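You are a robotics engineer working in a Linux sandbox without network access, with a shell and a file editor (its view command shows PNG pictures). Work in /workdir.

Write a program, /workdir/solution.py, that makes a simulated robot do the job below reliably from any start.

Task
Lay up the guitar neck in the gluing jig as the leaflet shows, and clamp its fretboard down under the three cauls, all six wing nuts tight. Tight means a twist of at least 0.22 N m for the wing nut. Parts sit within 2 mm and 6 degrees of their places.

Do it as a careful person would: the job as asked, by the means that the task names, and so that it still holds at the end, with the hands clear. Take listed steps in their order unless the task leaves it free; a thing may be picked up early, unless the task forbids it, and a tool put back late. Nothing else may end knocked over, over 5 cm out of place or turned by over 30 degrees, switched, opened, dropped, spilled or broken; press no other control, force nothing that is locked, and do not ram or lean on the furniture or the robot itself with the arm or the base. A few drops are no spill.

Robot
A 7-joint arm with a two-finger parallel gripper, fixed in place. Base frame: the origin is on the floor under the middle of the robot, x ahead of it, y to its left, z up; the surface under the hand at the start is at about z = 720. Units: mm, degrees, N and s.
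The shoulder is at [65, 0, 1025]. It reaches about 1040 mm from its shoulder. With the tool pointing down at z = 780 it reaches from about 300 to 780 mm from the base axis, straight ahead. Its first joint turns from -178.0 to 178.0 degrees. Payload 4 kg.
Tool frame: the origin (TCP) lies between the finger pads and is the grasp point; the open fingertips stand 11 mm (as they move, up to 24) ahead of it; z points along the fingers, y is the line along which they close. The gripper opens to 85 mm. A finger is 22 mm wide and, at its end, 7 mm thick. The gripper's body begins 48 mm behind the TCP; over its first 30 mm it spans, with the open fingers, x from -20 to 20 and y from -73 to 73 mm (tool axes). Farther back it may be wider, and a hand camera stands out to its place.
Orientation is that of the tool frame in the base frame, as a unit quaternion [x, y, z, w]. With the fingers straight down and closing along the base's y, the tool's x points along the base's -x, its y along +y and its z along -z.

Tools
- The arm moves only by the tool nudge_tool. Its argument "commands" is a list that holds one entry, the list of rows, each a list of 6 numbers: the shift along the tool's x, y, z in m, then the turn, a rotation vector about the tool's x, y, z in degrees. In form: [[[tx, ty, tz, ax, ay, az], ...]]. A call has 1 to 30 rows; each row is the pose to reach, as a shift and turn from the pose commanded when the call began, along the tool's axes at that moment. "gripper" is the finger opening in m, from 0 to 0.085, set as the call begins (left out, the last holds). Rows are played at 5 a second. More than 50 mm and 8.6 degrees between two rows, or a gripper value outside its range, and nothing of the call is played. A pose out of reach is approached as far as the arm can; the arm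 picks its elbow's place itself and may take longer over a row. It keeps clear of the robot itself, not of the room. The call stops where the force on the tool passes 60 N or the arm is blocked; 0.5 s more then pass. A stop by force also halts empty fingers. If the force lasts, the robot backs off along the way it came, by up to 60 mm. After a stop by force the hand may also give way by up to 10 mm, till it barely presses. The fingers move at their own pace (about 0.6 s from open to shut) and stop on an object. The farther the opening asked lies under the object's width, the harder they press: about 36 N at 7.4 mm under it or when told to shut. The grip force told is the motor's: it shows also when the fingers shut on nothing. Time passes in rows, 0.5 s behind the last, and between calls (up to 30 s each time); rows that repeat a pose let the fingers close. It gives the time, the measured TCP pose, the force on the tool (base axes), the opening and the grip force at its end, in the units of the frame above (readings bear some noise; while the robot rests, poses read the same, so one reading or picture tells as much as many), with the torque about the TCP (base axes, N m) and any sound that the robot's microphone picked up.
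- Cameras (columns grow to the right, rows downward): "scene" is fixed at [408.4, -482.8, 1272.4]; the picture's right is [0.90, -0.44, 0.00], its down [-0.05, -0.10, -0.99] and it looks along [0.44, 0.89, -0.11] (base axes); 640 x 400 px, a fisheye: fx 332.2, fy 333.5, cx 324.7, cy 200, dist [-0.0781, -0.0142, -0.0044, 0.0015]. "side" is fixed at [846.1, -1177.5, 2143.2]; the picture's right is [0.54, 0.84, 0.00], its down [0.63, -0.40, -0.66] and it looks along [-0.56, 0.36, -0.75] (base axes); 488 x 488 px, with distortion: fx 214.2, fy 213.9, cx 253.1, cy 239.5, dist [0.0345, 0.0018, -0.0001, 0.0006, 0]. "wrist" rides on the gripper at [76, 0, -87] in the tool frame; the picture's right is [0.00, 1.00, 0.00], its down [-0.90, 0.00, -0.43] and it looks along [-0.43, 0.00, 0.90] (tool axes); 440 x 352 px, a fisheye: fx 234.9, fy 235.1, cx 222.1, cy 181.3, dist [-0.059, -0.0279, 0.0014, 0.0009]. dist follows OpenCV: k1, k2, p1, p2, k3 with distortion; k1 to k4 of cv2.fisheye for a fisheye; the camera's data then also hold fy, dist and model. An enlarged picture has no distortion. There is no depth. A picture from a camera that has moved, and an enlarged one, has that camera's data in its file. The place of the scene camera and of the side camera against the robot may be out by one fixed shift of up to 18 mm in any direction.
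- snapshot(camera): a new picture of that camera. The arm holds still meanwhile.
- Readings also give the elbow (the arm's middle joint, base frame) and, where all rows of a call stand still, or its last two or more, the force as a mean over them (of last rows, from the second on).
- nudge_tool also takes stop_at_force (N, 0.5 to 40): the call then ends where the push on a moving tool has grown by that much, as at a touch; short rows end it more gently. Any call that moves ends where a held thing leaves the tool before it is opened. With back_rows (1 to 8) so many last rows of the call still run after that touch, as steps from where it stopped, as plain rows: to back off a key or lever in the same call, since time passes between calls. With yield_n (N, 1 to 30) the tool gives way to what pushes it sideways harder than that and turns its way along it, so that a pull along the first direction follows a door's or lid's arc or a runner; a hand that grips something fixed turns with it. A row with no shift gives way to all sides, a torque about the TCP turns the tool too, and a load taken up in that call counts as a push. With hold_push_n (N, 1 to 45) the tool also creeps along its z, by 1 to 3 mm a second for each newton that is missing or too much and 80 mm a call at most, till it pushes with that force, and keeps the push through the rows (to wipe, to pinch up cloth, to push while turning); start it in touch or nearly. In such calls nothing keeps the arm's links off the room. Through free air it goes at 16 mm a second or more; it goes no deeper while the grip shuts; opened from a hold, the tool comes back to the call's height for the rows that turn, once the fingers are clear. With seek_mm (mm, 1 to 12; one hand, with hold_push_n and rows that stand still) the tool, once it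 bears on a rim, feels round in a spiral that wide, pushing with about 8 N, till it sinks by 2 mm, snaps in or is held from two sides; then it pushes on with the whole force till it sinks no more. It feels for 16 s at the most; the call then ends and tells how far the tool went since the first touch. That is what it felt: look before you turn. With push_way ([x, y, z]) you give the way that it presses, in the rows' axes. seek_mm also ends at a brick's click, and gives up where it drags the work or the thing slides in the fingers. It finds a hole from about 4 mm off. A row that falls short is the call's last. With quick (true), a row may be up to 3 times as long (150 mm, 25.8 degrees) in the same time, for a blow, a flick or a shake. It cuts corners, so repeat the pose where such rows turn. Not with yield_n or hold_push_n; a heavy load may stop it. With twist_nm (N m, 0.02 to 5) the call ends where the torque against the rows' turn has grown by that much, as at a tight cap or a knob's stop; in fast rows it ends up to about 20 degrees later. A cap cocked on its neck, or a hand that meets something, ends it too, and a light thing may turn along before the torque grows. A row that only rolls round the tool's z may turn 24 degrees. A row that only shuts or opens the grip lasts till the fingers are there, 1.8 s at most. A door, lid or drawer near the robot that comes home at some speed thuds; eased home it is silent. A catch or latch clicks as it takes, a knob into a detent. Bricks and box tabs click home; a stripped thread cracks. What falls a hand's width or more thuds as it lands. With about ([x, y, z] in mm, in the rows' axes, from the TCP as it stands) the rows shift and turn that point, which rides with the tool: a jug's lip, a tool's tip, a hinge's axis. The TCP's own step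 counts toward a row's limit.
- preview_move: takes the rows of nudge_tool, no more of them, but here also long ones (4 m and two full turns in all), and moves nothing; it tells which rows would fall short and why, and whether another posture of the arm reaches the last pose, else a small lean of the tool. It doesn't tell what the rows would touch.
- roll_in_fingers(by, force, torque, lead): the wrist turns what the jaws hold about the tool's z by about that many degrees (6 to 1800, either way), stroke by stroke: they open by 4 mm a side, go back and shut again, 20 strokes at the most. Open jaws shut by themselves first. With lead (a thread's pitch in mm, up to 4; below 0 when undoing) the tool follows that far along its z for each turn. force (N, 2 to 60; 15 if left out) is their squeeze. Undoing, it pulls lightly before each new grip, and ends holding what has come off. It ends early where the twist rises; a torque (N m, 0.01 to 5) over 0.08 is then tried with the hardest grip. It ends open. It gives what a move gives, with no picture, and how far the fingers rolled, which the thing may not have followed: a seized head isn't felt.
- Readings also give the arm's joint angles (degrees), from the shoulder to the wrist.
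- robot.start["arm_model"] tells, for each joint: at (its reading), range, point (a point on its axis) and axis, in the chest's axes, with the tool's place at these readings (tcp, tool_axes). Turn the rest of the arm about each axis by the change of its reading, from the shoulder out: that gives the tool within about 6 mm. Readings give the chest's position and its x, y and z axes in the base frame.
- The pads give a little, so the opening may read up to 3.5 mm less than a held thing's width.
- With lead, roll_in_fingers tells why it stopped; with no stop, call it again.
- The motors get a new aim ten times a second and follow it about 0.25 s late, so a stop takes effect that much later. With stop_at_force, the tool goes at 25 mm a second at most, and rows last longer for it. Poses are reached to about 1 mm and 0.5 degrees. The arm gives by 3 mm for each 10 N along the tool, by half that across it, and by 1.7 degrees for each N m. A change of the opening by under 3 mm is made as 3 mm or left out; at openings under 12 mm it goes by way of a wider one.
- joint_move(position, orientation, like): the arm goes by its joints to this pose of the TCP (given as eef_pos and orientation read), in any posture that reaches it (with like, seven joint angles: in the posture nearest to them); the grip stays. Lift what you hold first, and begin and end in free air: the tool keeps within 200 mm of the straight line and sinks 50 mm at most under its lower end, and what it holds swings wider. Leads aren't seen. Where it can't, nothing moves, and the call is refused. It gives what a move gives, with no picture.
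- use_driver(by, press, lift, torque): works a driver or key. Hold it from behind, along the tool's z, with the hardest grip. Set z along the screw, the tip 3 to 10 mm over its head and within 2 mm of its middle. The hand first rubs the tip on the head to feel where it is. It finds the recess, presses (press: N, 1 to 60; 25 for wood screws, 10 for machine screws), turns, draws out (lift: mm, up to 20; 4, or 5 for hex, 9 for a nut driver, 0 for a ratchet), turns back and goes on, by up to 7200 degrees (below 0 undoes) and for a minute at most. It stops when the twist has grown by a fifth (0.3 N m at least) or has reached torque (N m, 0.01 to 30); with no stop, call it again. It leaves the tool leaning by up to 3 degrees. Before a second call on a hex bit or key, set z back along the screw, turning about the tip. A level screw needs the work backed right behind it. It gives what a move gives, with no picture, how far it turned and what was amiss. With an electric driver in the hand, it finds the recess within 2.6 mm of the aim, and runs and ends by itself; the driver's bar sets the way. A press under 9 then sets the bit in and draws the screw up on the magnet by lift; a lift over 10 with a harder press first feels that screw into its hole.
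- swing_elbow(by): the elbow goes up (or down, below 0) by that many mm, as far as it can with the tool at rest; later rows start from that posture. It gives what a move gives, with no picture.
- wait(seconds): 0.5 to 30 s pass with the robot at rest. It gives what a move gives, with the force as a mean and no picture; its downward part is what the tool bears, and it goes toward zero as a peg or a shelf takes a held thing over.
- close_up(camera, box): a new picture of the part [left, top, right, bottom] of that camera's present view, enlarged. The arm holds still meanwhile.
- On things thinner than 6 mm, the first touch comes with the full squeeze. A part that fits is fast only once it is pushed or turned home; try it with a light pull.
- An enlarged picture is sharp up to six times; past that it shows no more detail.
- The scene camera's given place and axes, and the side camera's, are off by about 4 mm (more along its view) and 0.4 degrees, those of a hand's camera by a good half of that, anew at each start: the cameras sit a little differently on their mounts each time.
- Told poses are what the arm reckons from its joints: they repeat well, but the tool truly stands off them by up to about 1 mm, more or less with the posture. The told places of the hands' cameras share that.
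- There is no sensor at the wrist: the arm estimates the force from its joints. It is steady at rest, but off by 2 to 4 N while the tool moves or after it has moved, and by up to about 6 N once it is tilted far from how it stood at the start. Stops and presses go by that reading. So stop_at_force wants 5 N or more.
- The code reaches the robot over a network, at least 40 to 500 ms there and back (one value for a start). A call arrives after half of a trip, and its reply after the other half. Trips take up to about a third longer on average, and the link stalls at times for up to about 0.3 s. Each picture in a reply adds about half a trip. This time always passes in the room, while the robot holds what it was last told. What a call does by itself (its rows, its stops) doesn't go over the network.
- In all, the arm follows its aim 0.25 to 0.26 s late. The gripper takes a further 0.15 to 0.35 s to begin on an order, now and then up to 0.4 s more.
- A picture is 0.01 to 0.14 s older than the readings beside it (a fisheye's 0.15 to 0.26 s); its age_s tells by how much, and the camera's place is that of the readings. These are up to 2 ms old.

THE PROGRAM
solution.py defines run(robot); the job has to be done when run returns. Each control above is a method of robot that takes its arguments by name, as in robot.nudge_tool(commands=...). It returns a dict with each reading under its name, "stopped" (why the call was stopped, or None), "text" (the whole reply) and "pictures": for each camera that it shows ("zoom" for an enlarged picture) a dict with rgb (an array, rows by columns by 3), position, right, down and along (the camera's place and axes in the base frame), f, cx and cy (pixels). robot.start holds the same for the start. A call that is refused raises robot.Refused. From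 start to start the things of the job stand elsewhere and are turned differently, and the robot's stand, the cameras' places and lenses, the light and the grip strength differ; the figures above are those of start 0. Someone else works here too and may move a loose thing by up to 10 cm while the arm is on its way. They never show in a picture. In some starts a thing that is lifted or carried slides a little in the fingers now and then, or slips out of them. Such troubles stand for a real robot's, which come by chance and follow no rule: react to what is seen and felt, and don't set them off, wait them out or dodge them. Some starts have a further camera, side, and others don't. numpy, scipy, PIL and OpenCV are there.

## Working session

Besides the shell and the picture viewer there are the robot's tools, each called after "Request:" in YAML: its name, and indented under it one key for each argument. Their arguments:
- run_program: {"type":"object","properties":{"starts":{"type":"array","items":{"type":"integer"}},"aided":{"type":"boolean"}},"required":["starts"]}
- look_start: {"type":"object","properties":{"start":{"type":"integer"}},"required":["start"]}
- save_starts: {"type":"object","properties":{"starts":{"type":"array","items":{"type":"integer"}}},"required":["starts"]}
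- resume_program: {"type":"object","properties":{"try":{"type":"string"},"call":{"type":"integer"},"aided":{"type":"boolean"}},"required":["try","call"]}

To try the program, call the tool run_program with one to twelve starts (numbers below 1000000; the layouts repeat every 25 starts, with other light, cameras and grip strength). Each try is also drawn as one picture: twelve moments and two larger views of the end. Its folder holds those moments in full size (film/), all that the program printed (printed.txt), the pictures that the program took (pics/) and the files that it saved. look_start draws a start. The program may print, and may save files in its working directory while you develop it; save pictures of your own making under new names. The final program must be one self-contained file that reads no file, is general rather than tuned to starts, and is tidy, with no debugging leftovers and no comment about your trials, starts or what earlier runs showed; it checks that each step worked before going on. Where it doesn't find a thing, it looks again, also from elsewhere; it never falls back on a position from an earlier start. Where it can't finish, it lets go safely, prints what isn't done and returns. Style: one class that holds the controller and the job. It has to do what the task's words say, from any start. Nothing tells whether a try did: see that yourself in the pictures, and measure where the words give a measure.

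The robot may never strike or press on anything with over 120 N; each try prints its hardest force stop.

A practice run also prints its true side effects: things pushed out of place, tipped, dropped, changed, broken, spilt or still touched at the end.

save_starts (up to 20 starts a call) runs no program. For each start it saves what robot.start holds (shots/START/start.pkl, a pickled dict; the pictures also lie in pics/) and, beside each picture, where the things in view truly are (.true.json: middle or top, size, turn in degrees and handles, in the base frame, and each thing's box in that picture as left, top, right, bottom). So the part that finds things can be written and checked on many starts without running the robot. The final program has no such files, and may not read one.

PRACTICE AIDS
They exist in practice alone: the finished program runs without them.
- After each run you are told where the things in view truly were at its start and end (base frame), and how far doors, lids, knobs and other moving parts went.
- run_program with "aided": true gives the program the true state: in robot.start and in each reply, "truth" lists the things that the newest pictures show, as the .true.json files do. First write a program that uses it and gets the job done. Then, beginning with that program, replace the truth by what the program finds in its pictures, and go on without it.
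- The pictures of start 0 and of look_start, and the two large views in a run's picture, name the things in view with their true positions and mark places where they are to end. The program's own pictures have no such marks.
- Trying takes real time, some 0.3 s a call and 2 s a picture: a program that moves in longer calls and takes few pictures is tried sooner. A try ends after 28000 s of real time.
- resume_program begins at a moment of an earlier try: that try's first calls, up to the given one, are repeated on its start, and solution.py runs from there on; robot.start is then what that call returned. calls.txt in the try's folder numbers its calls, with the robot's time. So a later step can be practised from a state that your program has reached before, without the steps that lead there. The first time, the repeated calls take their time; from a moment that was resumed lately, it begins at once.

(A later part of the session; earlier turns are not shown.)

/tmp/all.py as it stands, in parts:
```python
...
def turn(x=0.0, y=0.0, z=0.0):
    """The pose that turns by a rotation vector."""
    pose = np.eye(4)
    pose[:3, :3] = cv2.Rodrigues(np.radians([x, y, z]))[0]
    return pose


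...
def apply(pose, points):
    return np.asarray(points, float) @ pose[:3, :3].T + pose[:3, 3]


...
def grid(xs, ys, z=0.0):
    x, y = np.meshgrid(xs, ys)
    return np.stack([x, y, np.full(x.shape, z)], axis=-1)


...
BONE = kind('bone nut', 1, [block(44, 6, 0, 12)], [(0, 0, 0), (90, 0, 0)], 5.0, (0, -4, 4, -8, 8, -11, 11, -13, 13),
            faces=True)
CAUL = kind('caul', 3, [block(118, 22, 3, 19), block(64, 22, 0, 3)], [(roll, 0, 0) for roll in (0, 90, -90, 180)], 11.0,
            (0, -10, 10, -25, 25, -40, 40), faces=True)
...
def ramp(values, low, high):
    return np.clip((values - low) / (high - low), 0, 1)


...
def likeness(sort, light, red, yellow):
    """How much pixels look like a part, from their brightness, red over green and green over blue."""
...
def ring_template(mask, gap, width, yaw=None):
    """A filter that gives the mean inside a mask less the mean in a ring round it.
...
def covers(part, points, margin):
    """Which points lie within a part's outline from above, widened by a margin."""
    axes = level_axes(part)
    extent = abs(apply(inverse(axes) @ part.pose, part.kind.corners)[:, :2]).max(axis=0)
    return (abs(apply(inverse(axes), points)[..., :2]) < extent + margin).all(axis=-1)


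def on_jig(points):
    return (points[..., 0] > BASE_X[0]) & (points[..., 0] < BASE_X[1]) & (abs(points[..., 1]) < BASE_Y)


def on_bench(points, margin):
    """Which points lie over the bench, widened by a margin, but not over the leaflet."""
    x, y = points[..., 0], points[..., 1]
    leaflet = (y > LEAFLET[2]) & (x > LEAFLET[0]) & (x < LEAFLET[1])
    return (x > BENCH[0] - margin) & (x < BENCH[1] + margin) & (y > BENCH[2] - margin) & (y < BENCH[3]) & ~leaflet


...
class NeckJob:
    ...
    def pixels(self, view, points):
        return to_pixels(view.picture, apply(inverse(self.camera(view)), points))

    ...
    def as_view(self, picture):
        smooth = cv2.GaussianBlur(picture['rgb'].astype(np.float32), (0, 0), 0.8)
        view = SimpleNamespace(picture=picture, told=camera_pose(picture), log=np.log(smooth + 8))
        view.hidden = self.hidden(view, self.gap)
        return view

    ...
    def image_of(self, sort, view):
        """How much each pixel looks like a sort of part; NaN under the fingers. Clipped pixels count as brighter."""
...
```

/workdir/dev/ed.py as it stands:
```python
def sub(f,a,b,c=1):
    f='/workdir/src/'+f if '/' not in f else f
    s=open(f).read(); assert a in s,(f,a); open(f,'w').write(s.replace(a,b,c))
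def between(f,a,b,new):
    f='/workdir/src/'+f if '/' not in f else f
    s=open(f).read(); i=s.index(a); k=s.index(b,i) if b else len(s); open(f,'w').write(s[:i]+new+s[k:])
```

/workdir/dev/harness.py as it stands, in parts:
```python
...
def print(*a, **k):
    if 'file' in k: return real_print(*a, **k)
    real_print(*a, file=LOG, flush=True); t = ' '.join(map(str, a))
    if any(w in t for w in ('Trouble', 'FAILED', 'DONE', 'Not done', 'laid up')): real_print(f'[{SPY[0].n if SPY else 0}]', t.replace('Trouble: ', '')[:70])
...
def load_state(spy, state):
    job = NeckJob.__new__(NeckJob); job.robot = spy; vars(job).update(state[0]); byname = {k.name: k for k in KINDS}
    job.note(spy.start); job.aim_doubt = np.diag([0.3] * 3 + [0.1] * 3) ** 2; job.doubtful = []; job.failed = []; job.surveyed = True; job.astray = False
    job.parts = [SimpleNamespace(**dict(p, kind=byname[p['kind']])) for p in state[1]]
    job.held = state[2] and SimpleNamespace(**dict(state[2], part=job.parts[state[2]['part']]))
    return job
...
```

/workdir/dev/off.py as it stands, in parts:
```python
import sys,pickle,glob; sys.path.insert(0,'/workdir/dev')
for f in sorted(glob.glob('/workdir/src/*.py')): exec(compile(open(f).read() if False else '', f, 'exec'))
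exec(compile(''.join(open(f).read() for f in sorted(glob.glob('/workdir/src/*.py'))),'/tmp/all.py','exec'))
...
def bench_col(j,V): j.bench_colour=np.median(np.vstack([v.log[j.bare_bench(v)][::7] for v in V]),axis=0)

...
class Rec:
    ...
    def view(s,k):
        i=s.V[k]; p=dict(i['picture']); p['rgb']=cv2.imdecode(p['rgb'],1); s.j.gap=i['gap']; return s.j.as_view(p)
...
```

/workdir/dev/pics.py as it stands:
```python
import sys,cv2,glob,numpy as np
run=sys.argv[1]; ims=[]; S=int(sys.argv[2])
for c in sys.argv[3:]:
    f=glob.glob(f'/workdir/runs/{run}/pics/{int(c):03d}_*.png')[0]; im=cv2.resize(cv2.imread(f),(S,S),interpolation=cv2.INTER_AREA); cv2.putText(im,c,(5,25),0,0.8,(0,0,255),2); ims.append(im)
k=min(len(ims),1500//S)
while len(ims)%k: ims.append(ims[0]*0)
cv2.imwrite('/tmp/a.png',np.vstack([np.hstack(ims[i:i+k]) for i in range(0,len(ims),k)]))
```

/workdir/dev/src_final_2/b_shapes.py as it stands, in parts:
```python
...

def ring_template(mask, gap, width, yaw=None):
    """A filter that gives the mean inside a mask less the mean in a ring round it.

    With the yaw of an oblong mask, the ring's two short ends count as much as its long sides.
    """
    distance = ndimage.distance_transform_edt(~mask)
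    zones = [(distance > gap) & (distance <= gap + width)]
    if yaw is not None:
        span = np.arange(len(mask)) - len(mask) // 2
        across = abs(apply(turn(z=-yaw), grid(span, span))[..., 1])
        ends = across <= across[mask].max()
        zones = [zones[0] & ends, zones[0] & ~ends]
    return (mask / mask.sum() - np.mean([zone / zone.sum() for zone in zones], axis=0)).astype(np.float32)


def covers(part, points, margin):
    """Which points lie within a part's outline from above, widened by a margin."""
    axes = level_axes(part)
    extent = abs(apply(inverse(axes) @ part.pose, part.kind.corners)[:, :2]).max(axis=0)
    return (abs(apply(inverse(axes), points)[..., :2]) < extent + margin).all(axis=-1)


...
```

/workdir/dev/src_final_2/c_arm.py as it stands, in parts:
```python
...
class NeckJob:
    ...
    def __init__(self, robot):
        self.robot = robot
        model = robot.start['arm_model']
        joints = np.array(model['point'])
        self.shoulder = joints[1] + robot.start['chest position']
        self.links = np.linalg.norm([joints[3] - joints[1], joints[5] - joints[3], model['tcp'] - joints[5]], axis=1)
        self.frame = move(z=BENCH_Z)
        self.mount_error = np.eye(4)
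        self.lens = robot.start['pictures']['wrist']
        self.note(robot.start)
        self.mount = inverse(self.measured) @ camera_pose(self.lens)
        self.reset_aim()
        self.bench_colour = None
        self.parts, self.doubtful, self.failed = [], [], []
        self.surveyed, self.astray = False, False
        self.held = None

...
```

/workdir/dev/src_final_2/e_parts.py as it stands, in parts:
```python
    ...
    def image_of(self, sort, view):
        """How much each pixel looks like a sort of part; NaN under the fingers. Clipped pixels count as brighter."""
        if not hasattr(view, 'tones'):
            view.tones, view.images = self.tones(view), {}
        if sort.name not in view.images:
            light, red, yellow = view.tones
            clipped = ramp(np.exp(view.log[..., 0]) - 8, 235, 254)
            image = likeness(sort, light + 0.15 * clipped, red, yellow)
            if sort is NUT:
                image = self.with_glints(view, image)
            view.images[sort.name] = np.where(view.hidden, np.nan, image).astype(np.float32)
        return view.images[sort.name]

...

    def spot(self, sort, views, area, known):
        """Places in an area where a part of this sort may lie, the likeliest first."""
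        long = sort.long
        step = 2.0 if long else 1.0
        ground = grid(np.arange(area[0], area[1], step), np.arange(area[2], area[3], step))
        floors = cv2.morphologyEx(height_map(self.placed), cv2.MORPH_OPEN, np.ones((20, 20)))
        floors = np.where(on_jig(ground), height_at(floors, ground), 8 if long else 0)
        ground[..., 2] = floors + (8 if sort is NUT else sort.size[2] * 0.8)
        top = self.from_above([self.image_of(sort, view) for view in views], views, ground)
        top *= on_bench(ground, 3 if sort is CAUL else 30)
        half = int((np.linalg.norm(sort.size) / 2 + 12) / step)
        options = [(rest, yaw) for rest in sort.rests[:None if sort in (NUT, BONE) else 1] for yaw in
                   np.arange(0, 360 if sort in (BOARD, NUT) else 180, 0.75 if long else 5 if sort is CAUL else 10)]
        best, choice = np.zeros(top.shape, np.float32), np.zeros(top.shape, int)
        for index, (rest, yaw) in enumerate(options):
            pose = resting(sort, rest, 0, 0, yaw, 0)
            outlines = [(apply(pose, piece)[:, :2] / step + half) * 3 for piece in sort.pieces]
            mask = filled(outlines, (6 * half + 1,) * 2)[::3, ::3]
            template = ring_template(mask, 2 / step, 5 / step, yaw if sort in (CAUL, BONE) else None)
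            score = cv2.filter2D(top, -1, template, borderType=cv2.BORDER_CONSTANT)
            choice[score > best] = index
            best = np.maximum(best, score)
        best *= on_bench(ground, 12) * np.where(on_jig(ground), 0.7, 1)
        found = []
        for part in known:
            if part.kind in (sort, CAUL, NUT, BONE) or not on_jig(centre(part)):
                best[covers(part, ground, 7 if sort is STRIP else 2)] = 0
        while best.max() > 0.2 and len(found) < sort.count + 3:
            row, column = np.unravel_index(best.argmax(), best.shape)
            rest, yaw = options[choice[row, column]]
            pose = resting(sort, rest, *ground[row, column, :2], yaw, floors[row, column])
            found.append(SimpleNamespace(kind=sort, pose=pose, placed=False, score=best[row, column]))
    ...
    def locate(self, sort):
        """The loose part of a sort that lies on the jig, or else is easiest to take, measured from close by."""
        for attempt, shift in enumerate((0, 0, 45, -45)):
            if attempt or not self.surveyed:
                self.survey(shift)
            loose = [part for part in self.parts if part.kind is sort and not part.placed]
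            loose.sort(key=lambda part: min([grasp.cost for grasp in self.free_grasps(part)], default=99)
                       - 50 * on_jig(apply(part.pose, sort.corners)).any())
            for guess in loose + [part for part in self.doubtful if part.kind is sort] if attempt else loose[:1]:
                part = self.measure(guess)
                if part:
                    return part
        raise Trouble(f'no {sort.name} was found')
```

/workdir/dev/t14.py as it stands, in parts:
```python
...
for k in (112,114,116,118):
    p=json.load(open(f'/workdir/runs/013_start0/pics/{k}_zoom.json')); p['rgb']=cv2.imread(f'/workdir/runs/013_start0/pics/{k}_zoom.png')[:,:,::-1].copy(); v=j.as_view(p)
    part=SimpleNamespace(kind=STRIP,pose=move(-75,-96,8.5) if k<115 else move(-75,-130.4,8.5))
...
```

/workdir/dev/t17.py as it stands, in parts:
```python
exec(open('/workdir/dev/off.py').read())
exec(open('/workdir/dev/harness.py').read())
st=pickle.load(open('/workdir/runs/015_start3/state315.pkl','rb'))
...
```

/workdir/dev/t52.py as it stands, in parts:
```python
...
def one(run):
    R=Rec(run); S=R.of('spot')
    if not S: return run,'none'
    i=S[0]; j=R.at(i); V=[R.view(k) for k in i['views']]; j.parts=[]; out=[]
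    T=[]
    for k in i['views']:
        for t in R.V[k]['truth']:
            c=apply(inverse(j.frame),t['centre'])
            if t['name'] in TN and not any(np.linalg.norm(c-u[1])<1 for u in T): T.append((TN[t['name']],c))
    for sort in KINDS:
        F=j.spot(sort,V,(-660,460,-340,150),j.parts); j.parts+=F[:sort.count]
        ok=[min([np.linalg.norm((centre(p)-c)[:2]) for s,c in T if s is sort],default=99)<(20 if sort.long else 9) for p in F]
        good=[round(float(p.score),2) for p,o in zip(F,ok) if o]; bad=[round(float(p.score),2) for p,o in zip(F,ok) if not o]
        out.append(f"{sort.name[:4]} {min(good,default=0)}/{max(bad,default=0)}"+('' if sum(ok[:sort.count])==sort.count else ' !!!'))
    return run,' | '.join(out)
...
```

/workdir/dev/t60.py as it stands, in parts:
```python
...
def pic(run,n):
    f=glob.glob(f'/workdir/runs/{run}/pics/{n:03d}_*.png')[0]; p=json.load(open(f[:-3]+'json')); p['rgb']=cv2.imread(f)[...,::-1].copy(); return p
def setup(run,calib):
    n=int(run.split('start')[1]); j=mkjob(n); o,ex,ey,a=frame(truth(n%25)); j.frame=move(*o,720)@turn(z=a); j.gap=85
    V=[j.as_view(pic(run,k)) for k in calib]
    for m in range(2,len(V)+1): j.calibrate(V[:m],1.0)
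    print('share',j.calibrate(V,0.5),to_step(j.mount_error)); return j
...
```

```bash
cd /workdir && cmp solution.py dev/final_2.py && echo "solution = final_2"; cat src/*.py | grep -v "print('   " | cmp - dev/final_2.py && echo "src = final_2"; cp -r src dev/src_final_2; grep -n "print('   " src/*.py | cut -c1-170; cd dev; python3 t52.py 036,049,026 2>&1 | tee /tmp/base52.txt | tail -40
```

```text
solution = final_2
src = final_2
src/h_job.py:37:            print('   feel', round(height, 1))
src/h_job.py:47:            print('   feel', round(head, 1), round(middle, 1), round(heel, 1))
src/h_job.py:71:                print('   along', along, round(end, 2))
src/h_job.py:90:        print('   short', round(self.tool[2, 3] - self.aim[2, 3], 2), 'bite', round(bite, 1), 'pitch', round(last, 1))
src/h_job.py:103:            if height > entry - 2: print('   poke', x, y, yaw, round(height, 2))
src/h_job.py:107:                if abs(height - end) > 0.8: print('   down', round(height, 2))
src/h_job.py:139:            print('   bone', round(share, 2), (centre(seen) - centre(bone)).round(2))
src/h_job.py:153:        print('   squared', self.gap, self.reply['grip_force'], (self.tool - pose)[:3, 3].round(1))
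src/i_nuts.py:38:            print('   not astride', to_step(inverse(base) @ self.tool).round(1))
src/i_nuts.py:52:        if stopped or np.linalg.norm(reached[:3]) > 3: print('   stroke', round(turned), stopped, self.reply['ft_torque'][2], self.gap, self.reply['grip_
src/i_nuts.py:79:        print('   nut height', round(touched - 20, 1), 'reckoned', round(nut.pose[2, 3], 1), 'lean', round(np.degrees(np.arccos(-pose[2, 2]))), 'MISSED' 
026_start0 fret 0.87/0.28 | trus 0.87/0 | carb 0.53/0.31 | caul 0.76/0.37 | wing 0.82/0.35 | bone 0.8/0.54
026_start1 fret 0.84/0.28 | trus 0.85/0 | carb 0.52/0.31 | caul 0.85/0.35 | wing 0.7/0.21 | bone 0.84/0.6
026_start10 fret 0.84/0.27 | trus 0.88/0 | carb 0.44/0.22 | caul 0.85/0.32 | wing 0.74/0.22 | bone 0.83/0.44
026_start11 fret 0.86/0.29 | trus 0.92/0 | carb 0.53/0.31 | caul 0.86/0.44 | wing 0.8/0.31 | bone 0.74/0.47
026_start2 fret 0.84/0.29 | trus 0.81/0 | carb 0.44/0.29 | caul 0.83/0.32 | wing 0.76/0.35 | bone 0.77/0.45
026_start3 fret 0.86/0.3 | trus 0.92/0 | carb 0.52/0.32 | caul 0.86/0.45 | wing 0.81/0 | bone 0.9/0.5
026_start4 fret 0.88/0.27 | trus 0.97/0 | carb 0.57/0.24 | caul 0.85/0.38 | wing 0.77/0.48 | bone 0.75/0.48
026_start5 fret 0.86/0.27 | trus 0.85/0 | carb 0.49/0.27 | caul 0.8/0.37 | wing 0.71/0.42 | bone 0.84/0.42
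026_start6 fret 0.86/0.29 | trus 0.85/0 | carb 0.54/0.35 | caul 0.83/0.36 | wing 0.61/0.22 | bone 0.9/0.44
026_start7 fret 0.87/0.29 | trus 0.89/0 | carb 0.55/0.28 | caul 0.84/0.37 | wing 0.83/0.47 | bone 0.89/0.49
026_start8 fret 0.84/0.29 | trus 0.89/0 | carb 0.5/0.33 | caul 0.85/0.45 | wing 0.79/0.21 | bone 0.85/0.47
026_start9 fret 0.87/0.29 | trus 0.94/0 | carb 0.53/0.31 | caul 0.82/0.42 | wing 0.81/0.33 | bone 0.8/0.52
036_start50 fret 0.86/0.26 | trus 0.92/0 | carb 0.58/0.31 | caul 0.33/0.32 | wing 0.8/0.32 | bone 0.61/0.49
036_start51 fret 0.85/0.29 | trus 0.84/0 | carb 0.48/0.28 | caul 0.86/0.35 | wing 0.74/0 | bone 0.84/0.61
036_start52 fret 0.85/0.29 | trus 0.85/0 | carb 0.47/0.28 | caul 0.85/0.33 | wing 0.71/0 | bone 0.88/0.46
036_start53 fret 0.84/0.29 | trus 0.93/0 | carb 0.54/0.33 | caul 0.86/0.45 | wing 0.6/0.22 | bone 0.92/0.45
036_start54 fret 0.89/0.27 | trus 0.93/0 | carb 0.55/0.27 | caul 0.83/0.26 | wing 0.71/0.23 | bone 0.75/0.47
036_start55 fret 0.83/0.27 | trus 0.87/0 | carb 0.48/0.27 | caul 0.79/0.36 | wing 0.71/0.22 | bone 0.84/0.44
036_start56 fret 0.84/0.28 | trus 0.82/0 | carb 0.48/0.34 | caul 0.8/0.32 | wing 0.75/0.24 | bone 0.78/0.43
036_start57 fret 0.85/0.28 | trus 0.89/0 | carb 0.52/0.24 | caul 0.82/0.36 | wing 0.82/0.47 | bone 0.88/0.5
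036_start58 fret 0.84/0.28 | trus 0.94/0 | carb 0.53/0.29 | caul 0.82/0.44 | wing 0.86/0.37 | bone 0.85/0.45
036_start59 fret 0.86/0.28 | trus 0.91/0 | carb 0.54/0.29 | caul 0.86/0.43 | wing 0.76/0.2 | bone 0.88/0.51
036_start60 fret 0.85/0.28 | trus 0.89/0 | carb 0.56/0.27 | caul 0.86/0.36 | wing 0.82/0.22 | bone 0.86/0.43
036_start61 fret 0.84/0.28 | trus 0.91/0 | carb 0.48/0.31 | caul 0.87/0.45 | wing 0.75/0.23 | bone 0.78/0.47
049_start15 fret 0.87/0.28 | trus 0.9/0 | carb 0.57/0.37 | caul 0.4/0.39 | wing 0.86/0.49 | bone 0.91/0.71
049_start16 fret 0.84/0.29 | trus 0.87/0 | carb 0.47/0.26 | caul 0.85/0.32 | wing 0.72/0.27 | bone 0.84/0.45
049_start18 fret 0.84/0.25 | trus 0.97/0 | carb 0.56/0.23 | caul 0.5/0.29 | wing 0.81/0.54 | bone 0.58/0.47
049_start19 fret 0.87/0.27 | trus 0.93/0 | carb 0.55/0.25 | caul 0.8/0.34 | wing 0.72/0.36 | bone 0.75/0.43
049_start21 none
```

```bash
cd /workdir/dev && cat > p61.py <<'EOF'
from ed import *
import glob
def where(t): return [f.split('/')[-1] for f in sorted(glob.glob('/workdir/src/*.py')) if t in open(f).read()][0]
f=where('def ring_template')
between(f,'def ring_template','def covers','''def ring_templates(mask, gap, width, yaw=None):
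    """Filters that give the mean inside a mask less the mean in a ring round it.

    With the yaw of an oblong mask, there is one for the ring's two short ends and one for its long sides.
    """
    distance = ndimage.distance_transform_edt(~mask)
    zones = [(distance > gap) & (distance <= gap + width)]
    if yaw is not None:
        span = np.arange(len(mask)) - len(mask) // 2
        across = abs(apply(turn(z=-yaw), grid(span, span))[..., 1])
        ends = across <= across[mask].max()
        zones = [zones[0] & ends, zones[0] & ~ends]
    return [(mask / mask.sum() - zone / zone.sum()).astype(np.float32) for zone in zones]


''')
f=where('def spot')
sub(f,'''            template = ring_template(mask, 2 / step, 5 / step, yaw if sort in (CAUL, BONE) else None)
            score = cv2.filter2D(top, -1, template, borderType=cv2.BORDER_CONSTANT)
''','''            rings = ring_templates(mask, 2 / step, 5 / step, yaw if sort in (CAUL, BONE) else None)
            score = np.min([cv2.filter2D(top, -1, ring, borderType=cv2.BORDER_CONSTANT) for ring in rings], axis=0)
''')
sub(f,'''Clipped pixels count as brighter."""''','''
        
        Where the red is clipped, a pixel is brighter and redder than it shows.
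        """'''.replace('\n        \n','\n\n'))
sub(f,'NaN under the fingers. \n','NaN under the fingers.\n')
sub(f,'likeness(sort, light + 0.15 * clipped, red, yellow)','likeness(sort, light + 0.15 * clipped, red * (1 + clipped), yellow)')
EOF
python3 p61.py; sed -i 's/for sort in KINDS:/for sort in KINDS:/' t52.py; python3 t52.py 054,036,049 | cut -d'|' -f1,4,5,6 | sed 's/ fret[^|]*//' ; python3 t60.py
```

```text
036_start50| caul 0.7/0.41 | wing 0.8/0.32 | bone 0.75/0.51
036_start51| caul 0.86/0.31 | wing 0.74/0 | bone 0.84/0.49
036_start52| caul 0.85/0.3 | wing 0.71/0 | bone 0.88/0.39
036_start53| caul 0.84/0.45 | wing 0.6/0.22 | bone 0.92/0.42
036_start54| caul 0.83/0.39 | wing 0.71/0.23 | bone 0.73/0.44
036_start55| caul 0.74/0.32 | wing 0.71/0.22 | bone 0.84/0.39
036_start56| caul 0.78/0.3 | wing 0.75/0.24 | bone 0.79/0.39
036_start57| caul 0.83/0.36 | wing 0.82/0.47 | bone 0.88/0.45
036_start58| caul 0.83/0.43 | wing 0.86/0.37 | bone 0.85/0.45
036_start59| caul 0.86/0.42 | wing 0.76/0.2 | bone 0.87/0.39
036_start60| caul 0.85/0.3 | wing 0.82/0.22 | bone 0.86/0.39
036_start61| caul 0.87/0.44 | wing 0.75/0.23 | bone 0.78/0.45
049_start15| caul 0.81/0.52 | wing 0.86/0.49 | bone 0.91/0.7
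049_start16| caul 0.85/0.31 | wing 0.72/0.27 | bone 0.84/0.44
049_start18| caul 0.66/0.33 | wing 0.81/0.54 | bone 0.55/0.42
049_start19| caul 0.82/0.28 | wing 0.72/0.36 | bone 0.75/0.38
049_start21 none
054_start15| caul 0.83/0.51 | wing 0.86/0.22 | bone 0.91/0.7
054_start16| caul 0.85/0.3 | wing 0.71/0.25 | bone 0.83/0.4
054_start18| caul 0.67/0.32 | wing 0.81/0.52 | bone 0.54/0.42
054_start19| caul 0.69/0.27 | wing 0.82/0.29 | bone 0.75/0.38
054_start21| caul 0.87/0.32 | wing 0.71/0.21 | bone 0.91/0.56
054_start37| caul 0.8/0.43 | wing 0.79/0.28 | bone 0.77/0.42
054_start38| caul 0.83/0.39 | wing 0.74/0.27 | bone 0.91/0.47
054_start39| caul 0.8/0.3 | wing 0.82/0.21 | bone 0.76/0.39
054_start42| caul 0.84/0.31 | wing 0.76/0 | bone 0.89/0.41
054_start45| caul 0.46/0.29 | wing 0.81/0.34 | bone 0.82/0.46
054_start47| caul 0.88/0.32 | wing 0.59/0.21 | bone 0.89/0.38
054_start48| caul 0.82/0.3 | wing 0.75/0.3 | bone 0.8/0.55
share 0.9986837857936716 [-1.5  -0.12  3.09  0.04  0.07  0.  ]
[4.96 5.05 4.92]
caul [([334.0, -74.0], 0.79), ([223.0, -151.0], 0.61), ([180.0, 15.0], 0.28), ([-169.0, -12.0], 0.24), ([68.0, -281.0], 0.22), ([367.0, -284.0], 0.21)]
wing nut [([-565.0, -108.0], 0.93), ([-484.0, -223.0], 0.9), ([-320.0, -103.0], 0.88), ([-310.0, -72.0], 0.8), ([-491.0, -127.0], 0.79), ([-479.0, -13.0], 0.73), ([197.0, -118.0], 0.3), ([377.0, -242.0], 0.25), ([305.0, -116.0], 0.24)]
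bone nut [([-156.0, -219.0], 0.6), ([-216.0, -219.0], 0.59), ([-105.0, -221.0], 0.59), ([104.0, -281.0], 0.58)]
[np.float64(0.07), np.float64(0.11), np.float64(0.01), np.float64(0.0), np.float64(0.01), np.float64(0.05), np.float64(0.14), np.float64(0.16)]
caul [([334.0, -74.0], 0.83), ([224.0, -152.0], 0.69), ([66.0, -280.0], 0.26), ([367.0, -284.0], 0.22), ([337.0, -238.0], 0.21)]
wing nut [([-565.0, -108.0], 0.94), ([-484.0, -223.0], 0.89), ([-319.0, -103.0], 0.89), ([-310.0, -71.0], 0.81), ([-491.0, -127.0], 0.8), ([-479.0, -13.0], 0.57), ([197.0, -116.0], 0.31), ([383.0, -50.0], 0.31), ([305.0, -116.0], 0.26)]
bone nut [([-136.0, 4.0], 0.41), ([-74.0, 3.0], 0.41), ([-20.0, 0.0], 0.4), ([23.0, 8.0], 0.39)]
[np.float64(0.09), np.float64(0.02), np.float64(0.01), np.float64(0.0), np.float64(0.01), np.float64(0.01), np.float64(0.15), np.float64(0.18)]
caul [([335.0, -74.0], 0.84), ([224.0, -151.0], 0.82), ([338.0, -238.0], 0.51), ([367.0, -285.0], 0.34), ([68.0, -280.0], 0.24)]
wing nut [([-565.0, -108.0], 0.94), ([-484.0, -223.0], 0.89), ([-319.0, -103.0], 0.89), ([-310.0, -71.0], 0.81), ([-491.0, -127.0], 0.8), ([-479.0, -13.0], 0.57), ([198.0, -118.0], 0.34), ([387.0, -41.0], 0.3), ([306.0, -116.0], 0.28)]
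bone nut [([297.0, -169.0], 0.57), ([104.0, -281.0], 0.52), ([149.0, -283.0], 0.5), ([17.0, -280.0], 0.46)]
[np.float64(0.09), np.float64(0.02), np.float64(0.01), np.float64(0.0), np.float64(0.01), np.float64(0.01), np.float64(0.15), np.float64(0.29)]
```

```bash
cd /workdir/dev && cat > t61.py <<'EOF'
from t60 import *
run='060_start150'; j=setup(run,[10,12,15,19,22,24,27])
V0=[j.as_view(pic(run,k)) for k in (37,40,43,45,48,50,53,55)]; bench_col(j,V0)
for k in (55,211,212,252,249,250):
    v=j.as_view(pic(run,k)); j.image_of(BONE,v)
    for name,p in (('bone',(297,-170,12)),('bench',(297,-195,0)),('caul3',(336,-239,19)),('caul3b',(356,-240,19)),('bench3',(336,-215,0)),('caul2',(223,-151,19)),('rim',(200,-281,0))):
        u=j.pixels(v,np.array(p,float)).round().astype(int); s=np.s_[u[1]-1:u[1]+2,u[0]-1:u[0]+2]
        print(k,name,v.picture['rgb'][s].mean(axis=(0,1)).round(),[round(float(t[s].mean()),2) for t in v.tones],'B',round(float(j.image_of(BONE,v)[s].mean()),2),'C',round(float(j.image_of(CAUL,v)[s].mean()),2))
EOF
python3 t61.py
```

```text
share 0.9986837857936716 [-1.5  -0.12  3.09  0.04  0.07  0.  ]
55 bone [237. 242. 240.] [0.11, 0.08, -0.09] B 0.44 C 0.03
55 bench [213. 234. 212.] [0.02, 0.01, -0.01] B 0.01 C 0.0
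55 caul3 [238. 243. 225.] [0.07, 0.07, -0.02] B 0.39 C 0.14
55 caul3b [239. 243. 228.] [0.07, 0.07, -0.03] B 0.41 C 0.15
55 bench3 [216. 237. 216.] [0.02, 0.0, -0.0] B 0.0 C 0.0
55 caul2 [237. 221. 160.] [0.03, 0.18, 0.19] B 0.0 C 0.77
55 rim [228. 238. 223.] [0.06, 0.05, -0.03] B 0.21 C 0.02
211 bone [251. 254. 253.] [0.11, 0.09, -0.1] B 0.89 C 0.37
211 bench [227. 249. 226.] [0.03, 0.01, -0.01] B 0.02 C 0.0
211 caul3 [253. 254. 239.] [0.07, 0.08, -0.04] B 0.87 C 0.57
211 caul3b [254. 255. 241.] [0.07, 0.08, -0.04] B 0.89 C 0.6
211 bench3 [226. 247. 223.] [0.01, 0.0, 0.0] B 0.0 C 0.0
211 caul2 [253. 236. 173.] [0.03, 0.18, 0.18] B 0.0 C 1.0
211 rim [249. 255. 243.] [0.07, 0.07, -0.05] B 0.67 C 0.32
212 bone [242. 247. 248.] [0.13, 0.08, -0.1] B 0.61 C 0.08
212 bench [217. 238. 217.] [0.03, 0.01, -0.01] B 0.01 C 0.0
212 caul3 [242. 247. 229.] [0.07, 0.07, -0.02] B 0.48 C 0.19
212 caul3b [244. 248. 232.] [0.07, 0.07, -0.02] B 0.55 C 0.24
212 bench3 [217. 238. 215.] [0.01, 0.0, -0.0] B 0.0 C 0.0
212 caul2 [240. 225. 164.] [0.03, 0.17, 0.18] B 0.0 C 0.88
212 rim [239. 246. 234.] [0.08, 0.06, -0.05] B 0.39 C 0.09
252 bone [249. 253. 254.] [0.12, 0.08, -0.1] B 0.81 C 0.27
252 bench [223. 244. 221.] [0.02, 0.01, -0.01] B 0.01 C 0.0
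252 caul3 [249. 254. 235.] [0.07, 0.07, -0.02] B 0.71 C 0.38
252 caul3b [251. 254. 238.] [0.07, 0.07, -0.02] B 0.75 C 0.43
252 bench3 [224. 246. 221.] [0.01, 0.0, 0.0] B 0.0 C 0.0
252 caul2 [250. 234. 171.] [0.04, 0.18, 0.18] B 0.0 C 1.0
252 rim [227. 236. 220.] [0.01, 0.06, -0.03] B 0.2 C 0.08
249 bone [247. 251. 252.] [0.12, 0.08, -0.1] B 0.77 C 0.24
249 bench [221. 243. 219.] [0.02, 0.01, -0.0] B 0.01 C 0.0
249 caul3 [247. 251. 232.] [0.07, 0.07, -0.02] B 0.65 C 0.34
249 caul3b [248. 252. 238.] [0.07, 0.07, -0.04] B 0.66 C 0.3
249 bench3 [222. 243. 220.] [0.01, -0.0, 0.0] B 0.0 C 0.0
249 caul2 [246. 230. 168.] [0.04, 0.18, 0.18] B 0.0 C 1.0
249 rim [230. 238. 222.] [0.03, 0.06, -0.03] B 0.24 C 0.09
250 bone [248. 253. 253.] [0.12, 0.08, -0.1] B 0.78 C 0.24
250 bench [220. 242. 219.] [0.02, 0.01, -0.01] B 0.0 C 0.0
250 caul3 [248. 253. 233.] [0.07, 0.07, -0.02] B 0.67 C 0.37
250 caul3b [249. 253. 239.] [0.07, 0.07, -0.03] B 0.71 C 0.36
250 bench3 [222. 243. 220.] [0.0, -0.0, 0.0] B 0.0 C 0.0
250 caul2 [247. 231. 168.] [0.03, 0.18, 0.18] B 0.0 C 1.0
250 rim [232. 239. 223.] [0.02, 0.06, -0.03] B 0.24 C 0.1
```

```bash
cd /workdir/dev && cat > p62.py <<'EOF'
from ed import *
sub('e_parts.py','''            clipped = ramp(np.exp(view.log[..., 0]) - 8, 235, 254)
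''','''            level = np.exp(view.log[..., 0])
            clipped = ramp(level / max(np.percentile(level, 99.9), 243), 0.93, 0.99)
''')
sub('e_parts.py','''        best *= on_bench(ground, 12) * np.where(on_jig(ground), 0.7, 1)
''','''        best *= on_bench(ground, 12) * np.where(on_jig(ground) | ~on_bench(ground, -15), 0.7, 1)
''')
EOF
python3 p62.py; python3 t52.py 054,036,049 | cut -d'|' -f1,4,5,6 | sed 's/ fret[^|]*//' ; python3 t60.py | grep -v -E "wing|float"; python3 t51.py "bone nut,caul" 054,036,049,057
```

```text
036_start50| caul 0.7/0.3 | wing 0.8/0.32 | bone 0.76/0.4
036_start51| caul 0.86/0.32 | wing 0.74/0 | bone 0.84/0.49
036_start52| caul 0.85/0.32 | wing 0.71/0 | bone 0.88/0.39
036_start53| caul 0.84/0.32 | wing 0.6/0.22 | bone 0.92/0.4
036_start54| caul 0.83/0.41 | wing 0.66/0.3 | bone 0.51/0.39
036_start55| caul 0.74/0.33 | wing 0.71/0.22 | bone 0.84/0.39
036_start56| caul 0.79/0.32 | wing 0.75/0.24 | bone 0.8/0.38
036_start57| caul 0.83/0.33 | wing 0.82/0.47 | bone 0.88/0.39
036_start58| caul 0.83/0.31 | wing 0.6/0.37 | bone 0.85/0.4
036_start59| caul 0.86/0.32 | wing 0.55/0.2 | bone 0.87/0.39
036_start60| caul 0.85/0.33 | wing 0.82/0.22 | bone 0.86/0.39
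036_start61| caul 0.87/0.32 | wing 0.75/0.23 | bone 0.79/0.39
049_start15| caul 0.82/0.37 | wing 0.86/0.49 | bone 0.91/0.7
049_start16| caul 0.85/0.33 | wing 0.72/0.21 | bone 0.84/0.4
049_start18| caul 0.71/0.32 | wing 0.57/0.54 | bone 0.46/0.4
049_start19| caul 0.81/0.28 | wing 0.72/0.36 | bone 0.78/0.38
049_start21 none
054_start15| caul 0.83/0.36 | wing 0.86/0.22 | bone 0.91/0.7
054_start16| caul 0.85/0.33 | wing 0.71/0.21 | bone 0.83/0.39
054_start18| caul 0.73/0.32 | wing 0.57/0.52 | bone 0.47/0.4
054_start19| caul 0.81/0.27 | wing 0.82/0.27 | bone 0.78/0.38
054_start21| caul 0.87/0.31 | wing 0.71/0.21 | bone 0.91/0.56
054_start37| caul 0.81/0.31 | wing 0.79/0.28 | bone 0.77/0.39
054_start38| caul 0.83/0.39 | wing 0.59/0.27 | bone 0.91/0.39
054_start39| caul 0.8/0.3 | wing 0.82/0.21 | bone 0.72/0.39
054_start42| caul 0.84/0.31 | wing 0.76/0 | bone 0.89/0.41
054_start45| caul 0.47/0.29 | wing 0.81/0.34 | bone 0.82/0.4
054_start47| caul 0.88/0.32 | wing 0.59/0.21 | bone 0.89/0.38
054_start48| caul 0.82/0.32 | wing 0.75/0.3 | bone 0.8/0.52
share 0.9986837857936716 [-1.5  -0.12  3.09  0.04  0.07  0.  ]
[4.96 5.05 4.92]
caul [([334.0, -74.0], 0.83), ([223.0, -151.0], 0.81), ([337.0, -238.0], 0.43), ([178.0, 15.0], 0.32), ([178.0, -16.0], 0.26), ([367.0, -285.0], 0.24)]
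bone nut [([-156.0, -219.0], 0.6), ([-216.0, -219.0], 0.59), ([-105.0, -221.0], 0.59), ([-58.0, -221.0], 0.57)]
caul [([334.0, -74.0], 0.84), ([224.0, -152.0], 0.81), ([337.0, -238.0], 0.43), ([367.0, -285.0], 0.23)]
bone nut [([297.0, -169.0], 0.54), ([-136.0, 4.0], 0.41), ([-74.0, 3.0], 0.41), ([-20.0, 0.0], 0.4)]
caul [([335.0, -74.0], 0.84), ([224.0, -151.0], 0.82), ([338.0, -238.0], 0.53), ([367.0, -285.0], 0.25)]
bone nut [([297.0, -169.0], 0.59), ([-136.0, 4.0], 0.41), ([-74.0, 3.0], 0.41), ([-20.0, 0.0], 0.4)]
bone nut 36 true, 36 accepted; xy err max 2.1 z err [-2.5  -1.75 -0.25  0.7   1.8 ]
   True 0.71 0.92 was 0.5 0.9 054_start18 162 [ 1.2 -1.7  0.2] [ 160. -282.    7.] tilt 0
   True 0.79 0.92 was 0.49 0.9 049_start18 158 [ 1.1 -1.3  0. ] [ 160. -282.    7.] tilt 0
   True 0.88 0.9 was 0.85 0.9 036_start56 152 [0.2 0.4 1.4] [ 386. -232.    8.] tilt 0
   True 0.9 0.88 was 0.9 0.91 054_start15 174 [ 0.5 -0.1 -0.7] [ 175. -127.    6.] tilt 0
   True 0.89 0.89 was 0.89 0.89 054_start47 186 [-0.9  0.9 -2.1] [ 267. -113.    1.] tilt 90
   True 0.9 0.88 was 0.9 0.88 054_start47 210 [-0.5  1.2 -1.7] [ 203. -103.    2.] tilt 90
caul 84 true, 82 accepted; xy err max 3.0 z err [-6.8  -1.99 -0.65  0.69  4.6 ]
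   False 0.0 0.65 was 0.0 0.64 054_start45 292 [-0.2  0.7  4.1] [ 1.  1. 60.] tilt 177
   False 0.27 0.57 was 0.07 0.41 049_start15 336 [ 0.7 -1.2  1.7] [ 347. -179.   11.] tilt 1
   True 0.39 0.91 was 0.18 0.76 054_start45 284 [-0.3  0.5 -2.2] [ 344. -168.    7.] tilt 0
   True 0.78 0.64 was 0.61 0.67 054_start18 248 [ 0.9 -0.9 -0.7] [ 237. -215.    9.] tilt 1
   True 0.58 0.97 was 0.3 0.92 054_start45 329 [ 0.1  0.7 -0.2] [ 345. -167.    9.] tilt 0
   True 0.84 0.73 was 0.56 0.77 054_start18 223 [ 1.3 -1.6 -0.7] [ 274. -179.    9.] tilt 0
  FALSE True 0.75 0.76 was 0.75 0.76 054_start38 226 [ -5.7 -14.4   0.1] [ 208. -144.   10.] tilt 0
```

```bash
cd /workdir/dev && cat > p63.py <<'EOF'
from ed import *
sub('e_parts.py','np.where(on_jig(ground) | ~on_bench(ground, -15), 0.7, 1)\n','''np.where(on_jig(ground), 0.7, 1)
        refuted = [covers(guess, ground, 8) for guess in self.refuted if guess.kind is sort]
        best *= np.where(np.any(refuted, axis=0), 0.5, 1)
''')
sub('e_parts.py','''                if part:
                    return part
        raise''','''                if part:
                    return part
                self.refuted.append(guess)
        raise''')
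sub('e_parts.py','''"""Places in an area where a part of this sort may lie, the likeliest first."""''','''"""Places in an area where a part of this sort may lie, the likeliest first.

        Places at which a close look has shown nothing count for less.
        """''')
sub('c_arm.py','self.parts, self.doubtful, self.failed = [], [], []','self.parts, self.doubtful, self.refuted, self.failed = [], [], [], []')
sub('j_work.py','        self.failed = []\n','        self.refuted, self.failed = [], []\n')
sub('/workdir/dev/harness.py','job.failed = [];','job.failed = []; job.refuted = [];')
EOF
python3 p63.py; cd ..; for s in 154 155 152; do echo "== $s"; python3 - <<EOF
L=[l.split() for l in open('/workdir/runs/060_start$s/calls.txt')]
out=[];run=[]
last=None
for l in L:
    if l[3]=='close_up':
        if last is not None and int(l[0])-last>25: out.append(f"{last}->{l[0]} ({int(l[0])-last} calls)")
        last=int(l[0])
print(out,len(L))
EOF
done
```

```text
== 154
['253->296 (43 calls)', '346->433 (87 calls)', '452->503 (51 calls)', '543->625 (82 calls)', '644->689 (45 calls)', '715->832 (117 calls)'] 833
== 155
['248->330 (82 calls)', '373->466 (93 calls)', '501->552 (51 calls)', '572->658 (86 calls)', '694->741 (47 calls)', '762->872 (110 calls)'] 873
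== 152
['252->293 (41 calls)', '314->409 (95 calls)', '430->474 (44 calls)', '534->636 (102 calls)', '712->753 (41 calls)', '797->913 (116 calls)'] 914
```

```bash
cd /workdir && python3 - <<'EOF'
def show(s,a,b):
    L=[l.split() for l in open(f'/workdir/runs/060_start{s}/calls.txt')]
    print(s,' '.join(f"{l[0]}:{float(l[1])-float(p[1]):.1f}{'' if l[3]=='nudge_tool' else l[3][0]}" for p,l in zip(L[a-2:b],L[a-1:b])))
show(155,248,332); show(155,694,742); show(154,253,297); show(154,452,504); show(154,715,790)
EOF
cat dev/exp_j.py; cat dev/mkstate.py
```

```text
155 248:0.1c 249:2.5 250:1.4 251:1.4 252:3.5 253:1.7 254:1.6 255:1.3 256:1.7 257:1.6 258:1.3 259:1.6 260:1.6 261:1.3 262:1.6 263:1.6 264:1.2 265:1.7 266:1.7 267:1.2 268:1.7 269:1.6 270:1.3 271:1.6 272:1.6 273:1.3 274:1.6 275:1.6 276:1.3 277:1.6 278:1.6 279:1.3 280:1.6 281:1.7 282:1.2 283:1.7 284:1.6 285:1.2 286:1.6 287:1.7 288:1.2 289:1.6 290:1.6 291:1.3 292:1.6 293:1.6 294:1.3 295:1.4 296:4.0 297:1.7 298:2.5 299:5.6 300:4.4 301:5.5 302:4.3 303:5.6 304:4.5 305:5.6 306:4.5 307:5.5 308:4.3 309:5.7 310:4.3 311:5.5 312:5.1 313:6.3 314:4.3 315:5.5 316:4.8 317:1.1 318:1.4 319:4.3 320:2.0 321:1.3 322:3.6 323:1.6 324:5.5 325:6.3 326:3.7 327:1.0 328:1.5 329:5.2 330:0.1c 331:3.4 332:0.1c
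155 694:0.2c 695:2.4 696:1.3 697:1.4 698:4.8 699:1.7 700:0.9 701:1.6 702:0.8 703:1.6 704:1.7 705:1.6 706:1.6 707:4.3 708:1.8 709:4.6 710:5.7 711:6.5 712:5.8 713:4.3 714:5.8 715:4.2 716:5.8 717:5.7 718:5.7 719:4.3 720:5.7 721:4.3 722:5.7 723:4.3 724:5.5 725:8.0 726:1.0 727:1.5 728:4.2 729:2.1 730:1.2 731:3.6 732:1.6 733:4.8 734:5.5 735:4.2 736:5.5 737:2.3 738:1.2 739:1.4 740:4.2 741:0.1c 742:3.4
154 253:0.1c 254:2.4 255:1.2 256:1.4 257:3.8 258:1.6 259:1.6 260:1.6 261:1.4 262:4.0 263:1.6 264:2.4 265:5.0 266:4.0 267:5.0 268:3.7 269:5.2 270:4.5 271:5.8 272:4.9 273:5.1 274:4.9 275:5.0 276:3.9 277:5.1 278:3.7 279:5.1 280:3.9 281:5.0 282:4.7 283:1.0 284:1.4 285:4.2 286:2.0 287:1.2 288:3.6 289:1.6 290:5.8 291:5.0 292:2.0 293:1.0 294:1.4 295:3.7 296:0.1c 297:3.2
154 452:0.1c 453:2.4 454:1.2 455:1.4 456:3.5 457:1.7 458:1.5 459:1.8 460:1.4 461:4.0 462:1.6 463:2.8 464:5.0 465:4.9 466:1.0 467:1.3 468:4.2 469:2.0 470:1.2 471:3.6 472:1.6 473:1.9 474:5.0 475:4.5 476:5.8 477:4.0 478:5.0 479:4.2 480:5.1 481:3.7 482:5.0 483:3.7 484:5.1 485:3.9 486:5.0 487:3.7 488:1.0 489:1.4 490:4.2 491:2.0 492:1.2 493:3.6 494:1.5 495:4.3 496:5.0 497:3.7 498:5.0 499:1.8 500:1.0 501:1.4 502:2.8 503:0.1c 504:2.7
154 715:0.1c 716:2.4 717:1.4 718:1.4 719:5.2 720:1.6s 721:1.7 722:0.8 723:1.6 724:0.7 725:1.6 726:1.6 727:1.2 728:1.4 729:4.2 730:1.5 731:3.1 732:5.0 733:3.8 734:4.9 735:3.5 736:5.0 737:3.8 738:1.0 739:1.3 740:4.2 741:2.2 742:1.2 743:3.6 744:1.6 745:3.0 746:5.0 747:3.7 748:5.2 749:4.4 750:5.8 751:3.8 752:5.0 753:3.7 754:4.8 755:4.4 756:1.7 757:1.4 758:4.2 759:1.9 760:1.2 761:3.6 762:1.6 763:4.0 764:4.9 765:3.6 766:5.1 767:1.8 768:1.0 769:1.4 770:2.0 771:1.6 772:5.4 773:1.0 774:1.4 775:6.0 776:1.5 777:6.2 778:1.0 779:1.4 780:5.0 781:1.6 782:5.4 783:1.4 784:1.3 785:1.8 786:1.6 787:3.2 788:1.3 789:1.4 790:3.4
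def run(robot):
    spy, job, say = begin(robot, STATE); job.reset_aim(); measure = job.measure
    def m(guess):
        r = measure(guess)
        print('DONE', [(apply(inverse(job.frame), t['centre']).round().astype(int).tolist(), t['tilt'], round(wrap(t['yaw']-heading(job.frame[:3,0]),180))) for t in spy.truth if guess.kind.name in t['name']], r and upright(r)); return r
    job.measure = m
    global ATTEMPTS; ATTEMPTS = 3
    try:
        print('DONE', job.attempt(job.stand_bone)); say('bone')
    except Exception: traceback.print_exc(file=__import__('sys').stdout)
import sys,glob,base64
d=glob.glob(f'/workdir/runs/{sys.argv[1]}*')[0]
open('/workdir/dev/state.py','w').write('STATE = %r\n'%base64.b64encode(open(f'{d}/state{sys.argv[2]}.pkl','rb').read()))
```

```bash
cd /workdir && ls runs/060_start24/pics | grep png | sort -n | sed 's/_zoom.png//' | tr '\n' ' ' | cut -c150-900; echo; ls runs/060_start151/pics | grep png | sort -n | sed 's/_zoom.png//' | tr '\n' ' ' | cut -c400-1400
```

```text
7 099 101 104 127 130 133 135 138 161 163 165 167 170 187 189 192 199 201 203 206 208 210 212 214 217 219 221 230 232 234 236 238 240 242 244 247 249 254 256 258 260 262 264 266 268 271 273 278 280 282 284 286 288 290 292 295 297 299 311 314 316 336 338 340 354 356 358 372 374 376 390 393 395 406 409 412 464 466 468 480 483 487 499 502 504 589 591 593 604 606 609 654 657 659 669 671 673 675 677 679 681 683 685 687 689 778 780 782 793 795 797 842 844 846 857 859 861 982 

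433 435 532 534 540 543 545 558 561 563 610 612 614 625 627 630 720 723 725 736 738 740 785 787 793 795 801 803 809 811 817 819 821 832 834 839 841 844 856 859 863 865 867 869 871 873 875 877 879 881 883 1002 
```

```bash
cd /workdir && python3 dev/pics.py 060_start24 250 217 219 221 247 249 271 273 295 297 299 311 316 && cp /tmp/a.png /tmp/b.png && python3 dev/pics.py 060_start151 250 785 793 801 809 817 821 832 839 844 856 879 883 && python3 -c "
import cv2,numpy as np; cv2.imwrite('/tmp/a.png',np.vstack([cv2.imread('/tmp/b.png'),cv2.imread('/tmp/a.png')]))"
```

```text
(no output)
```

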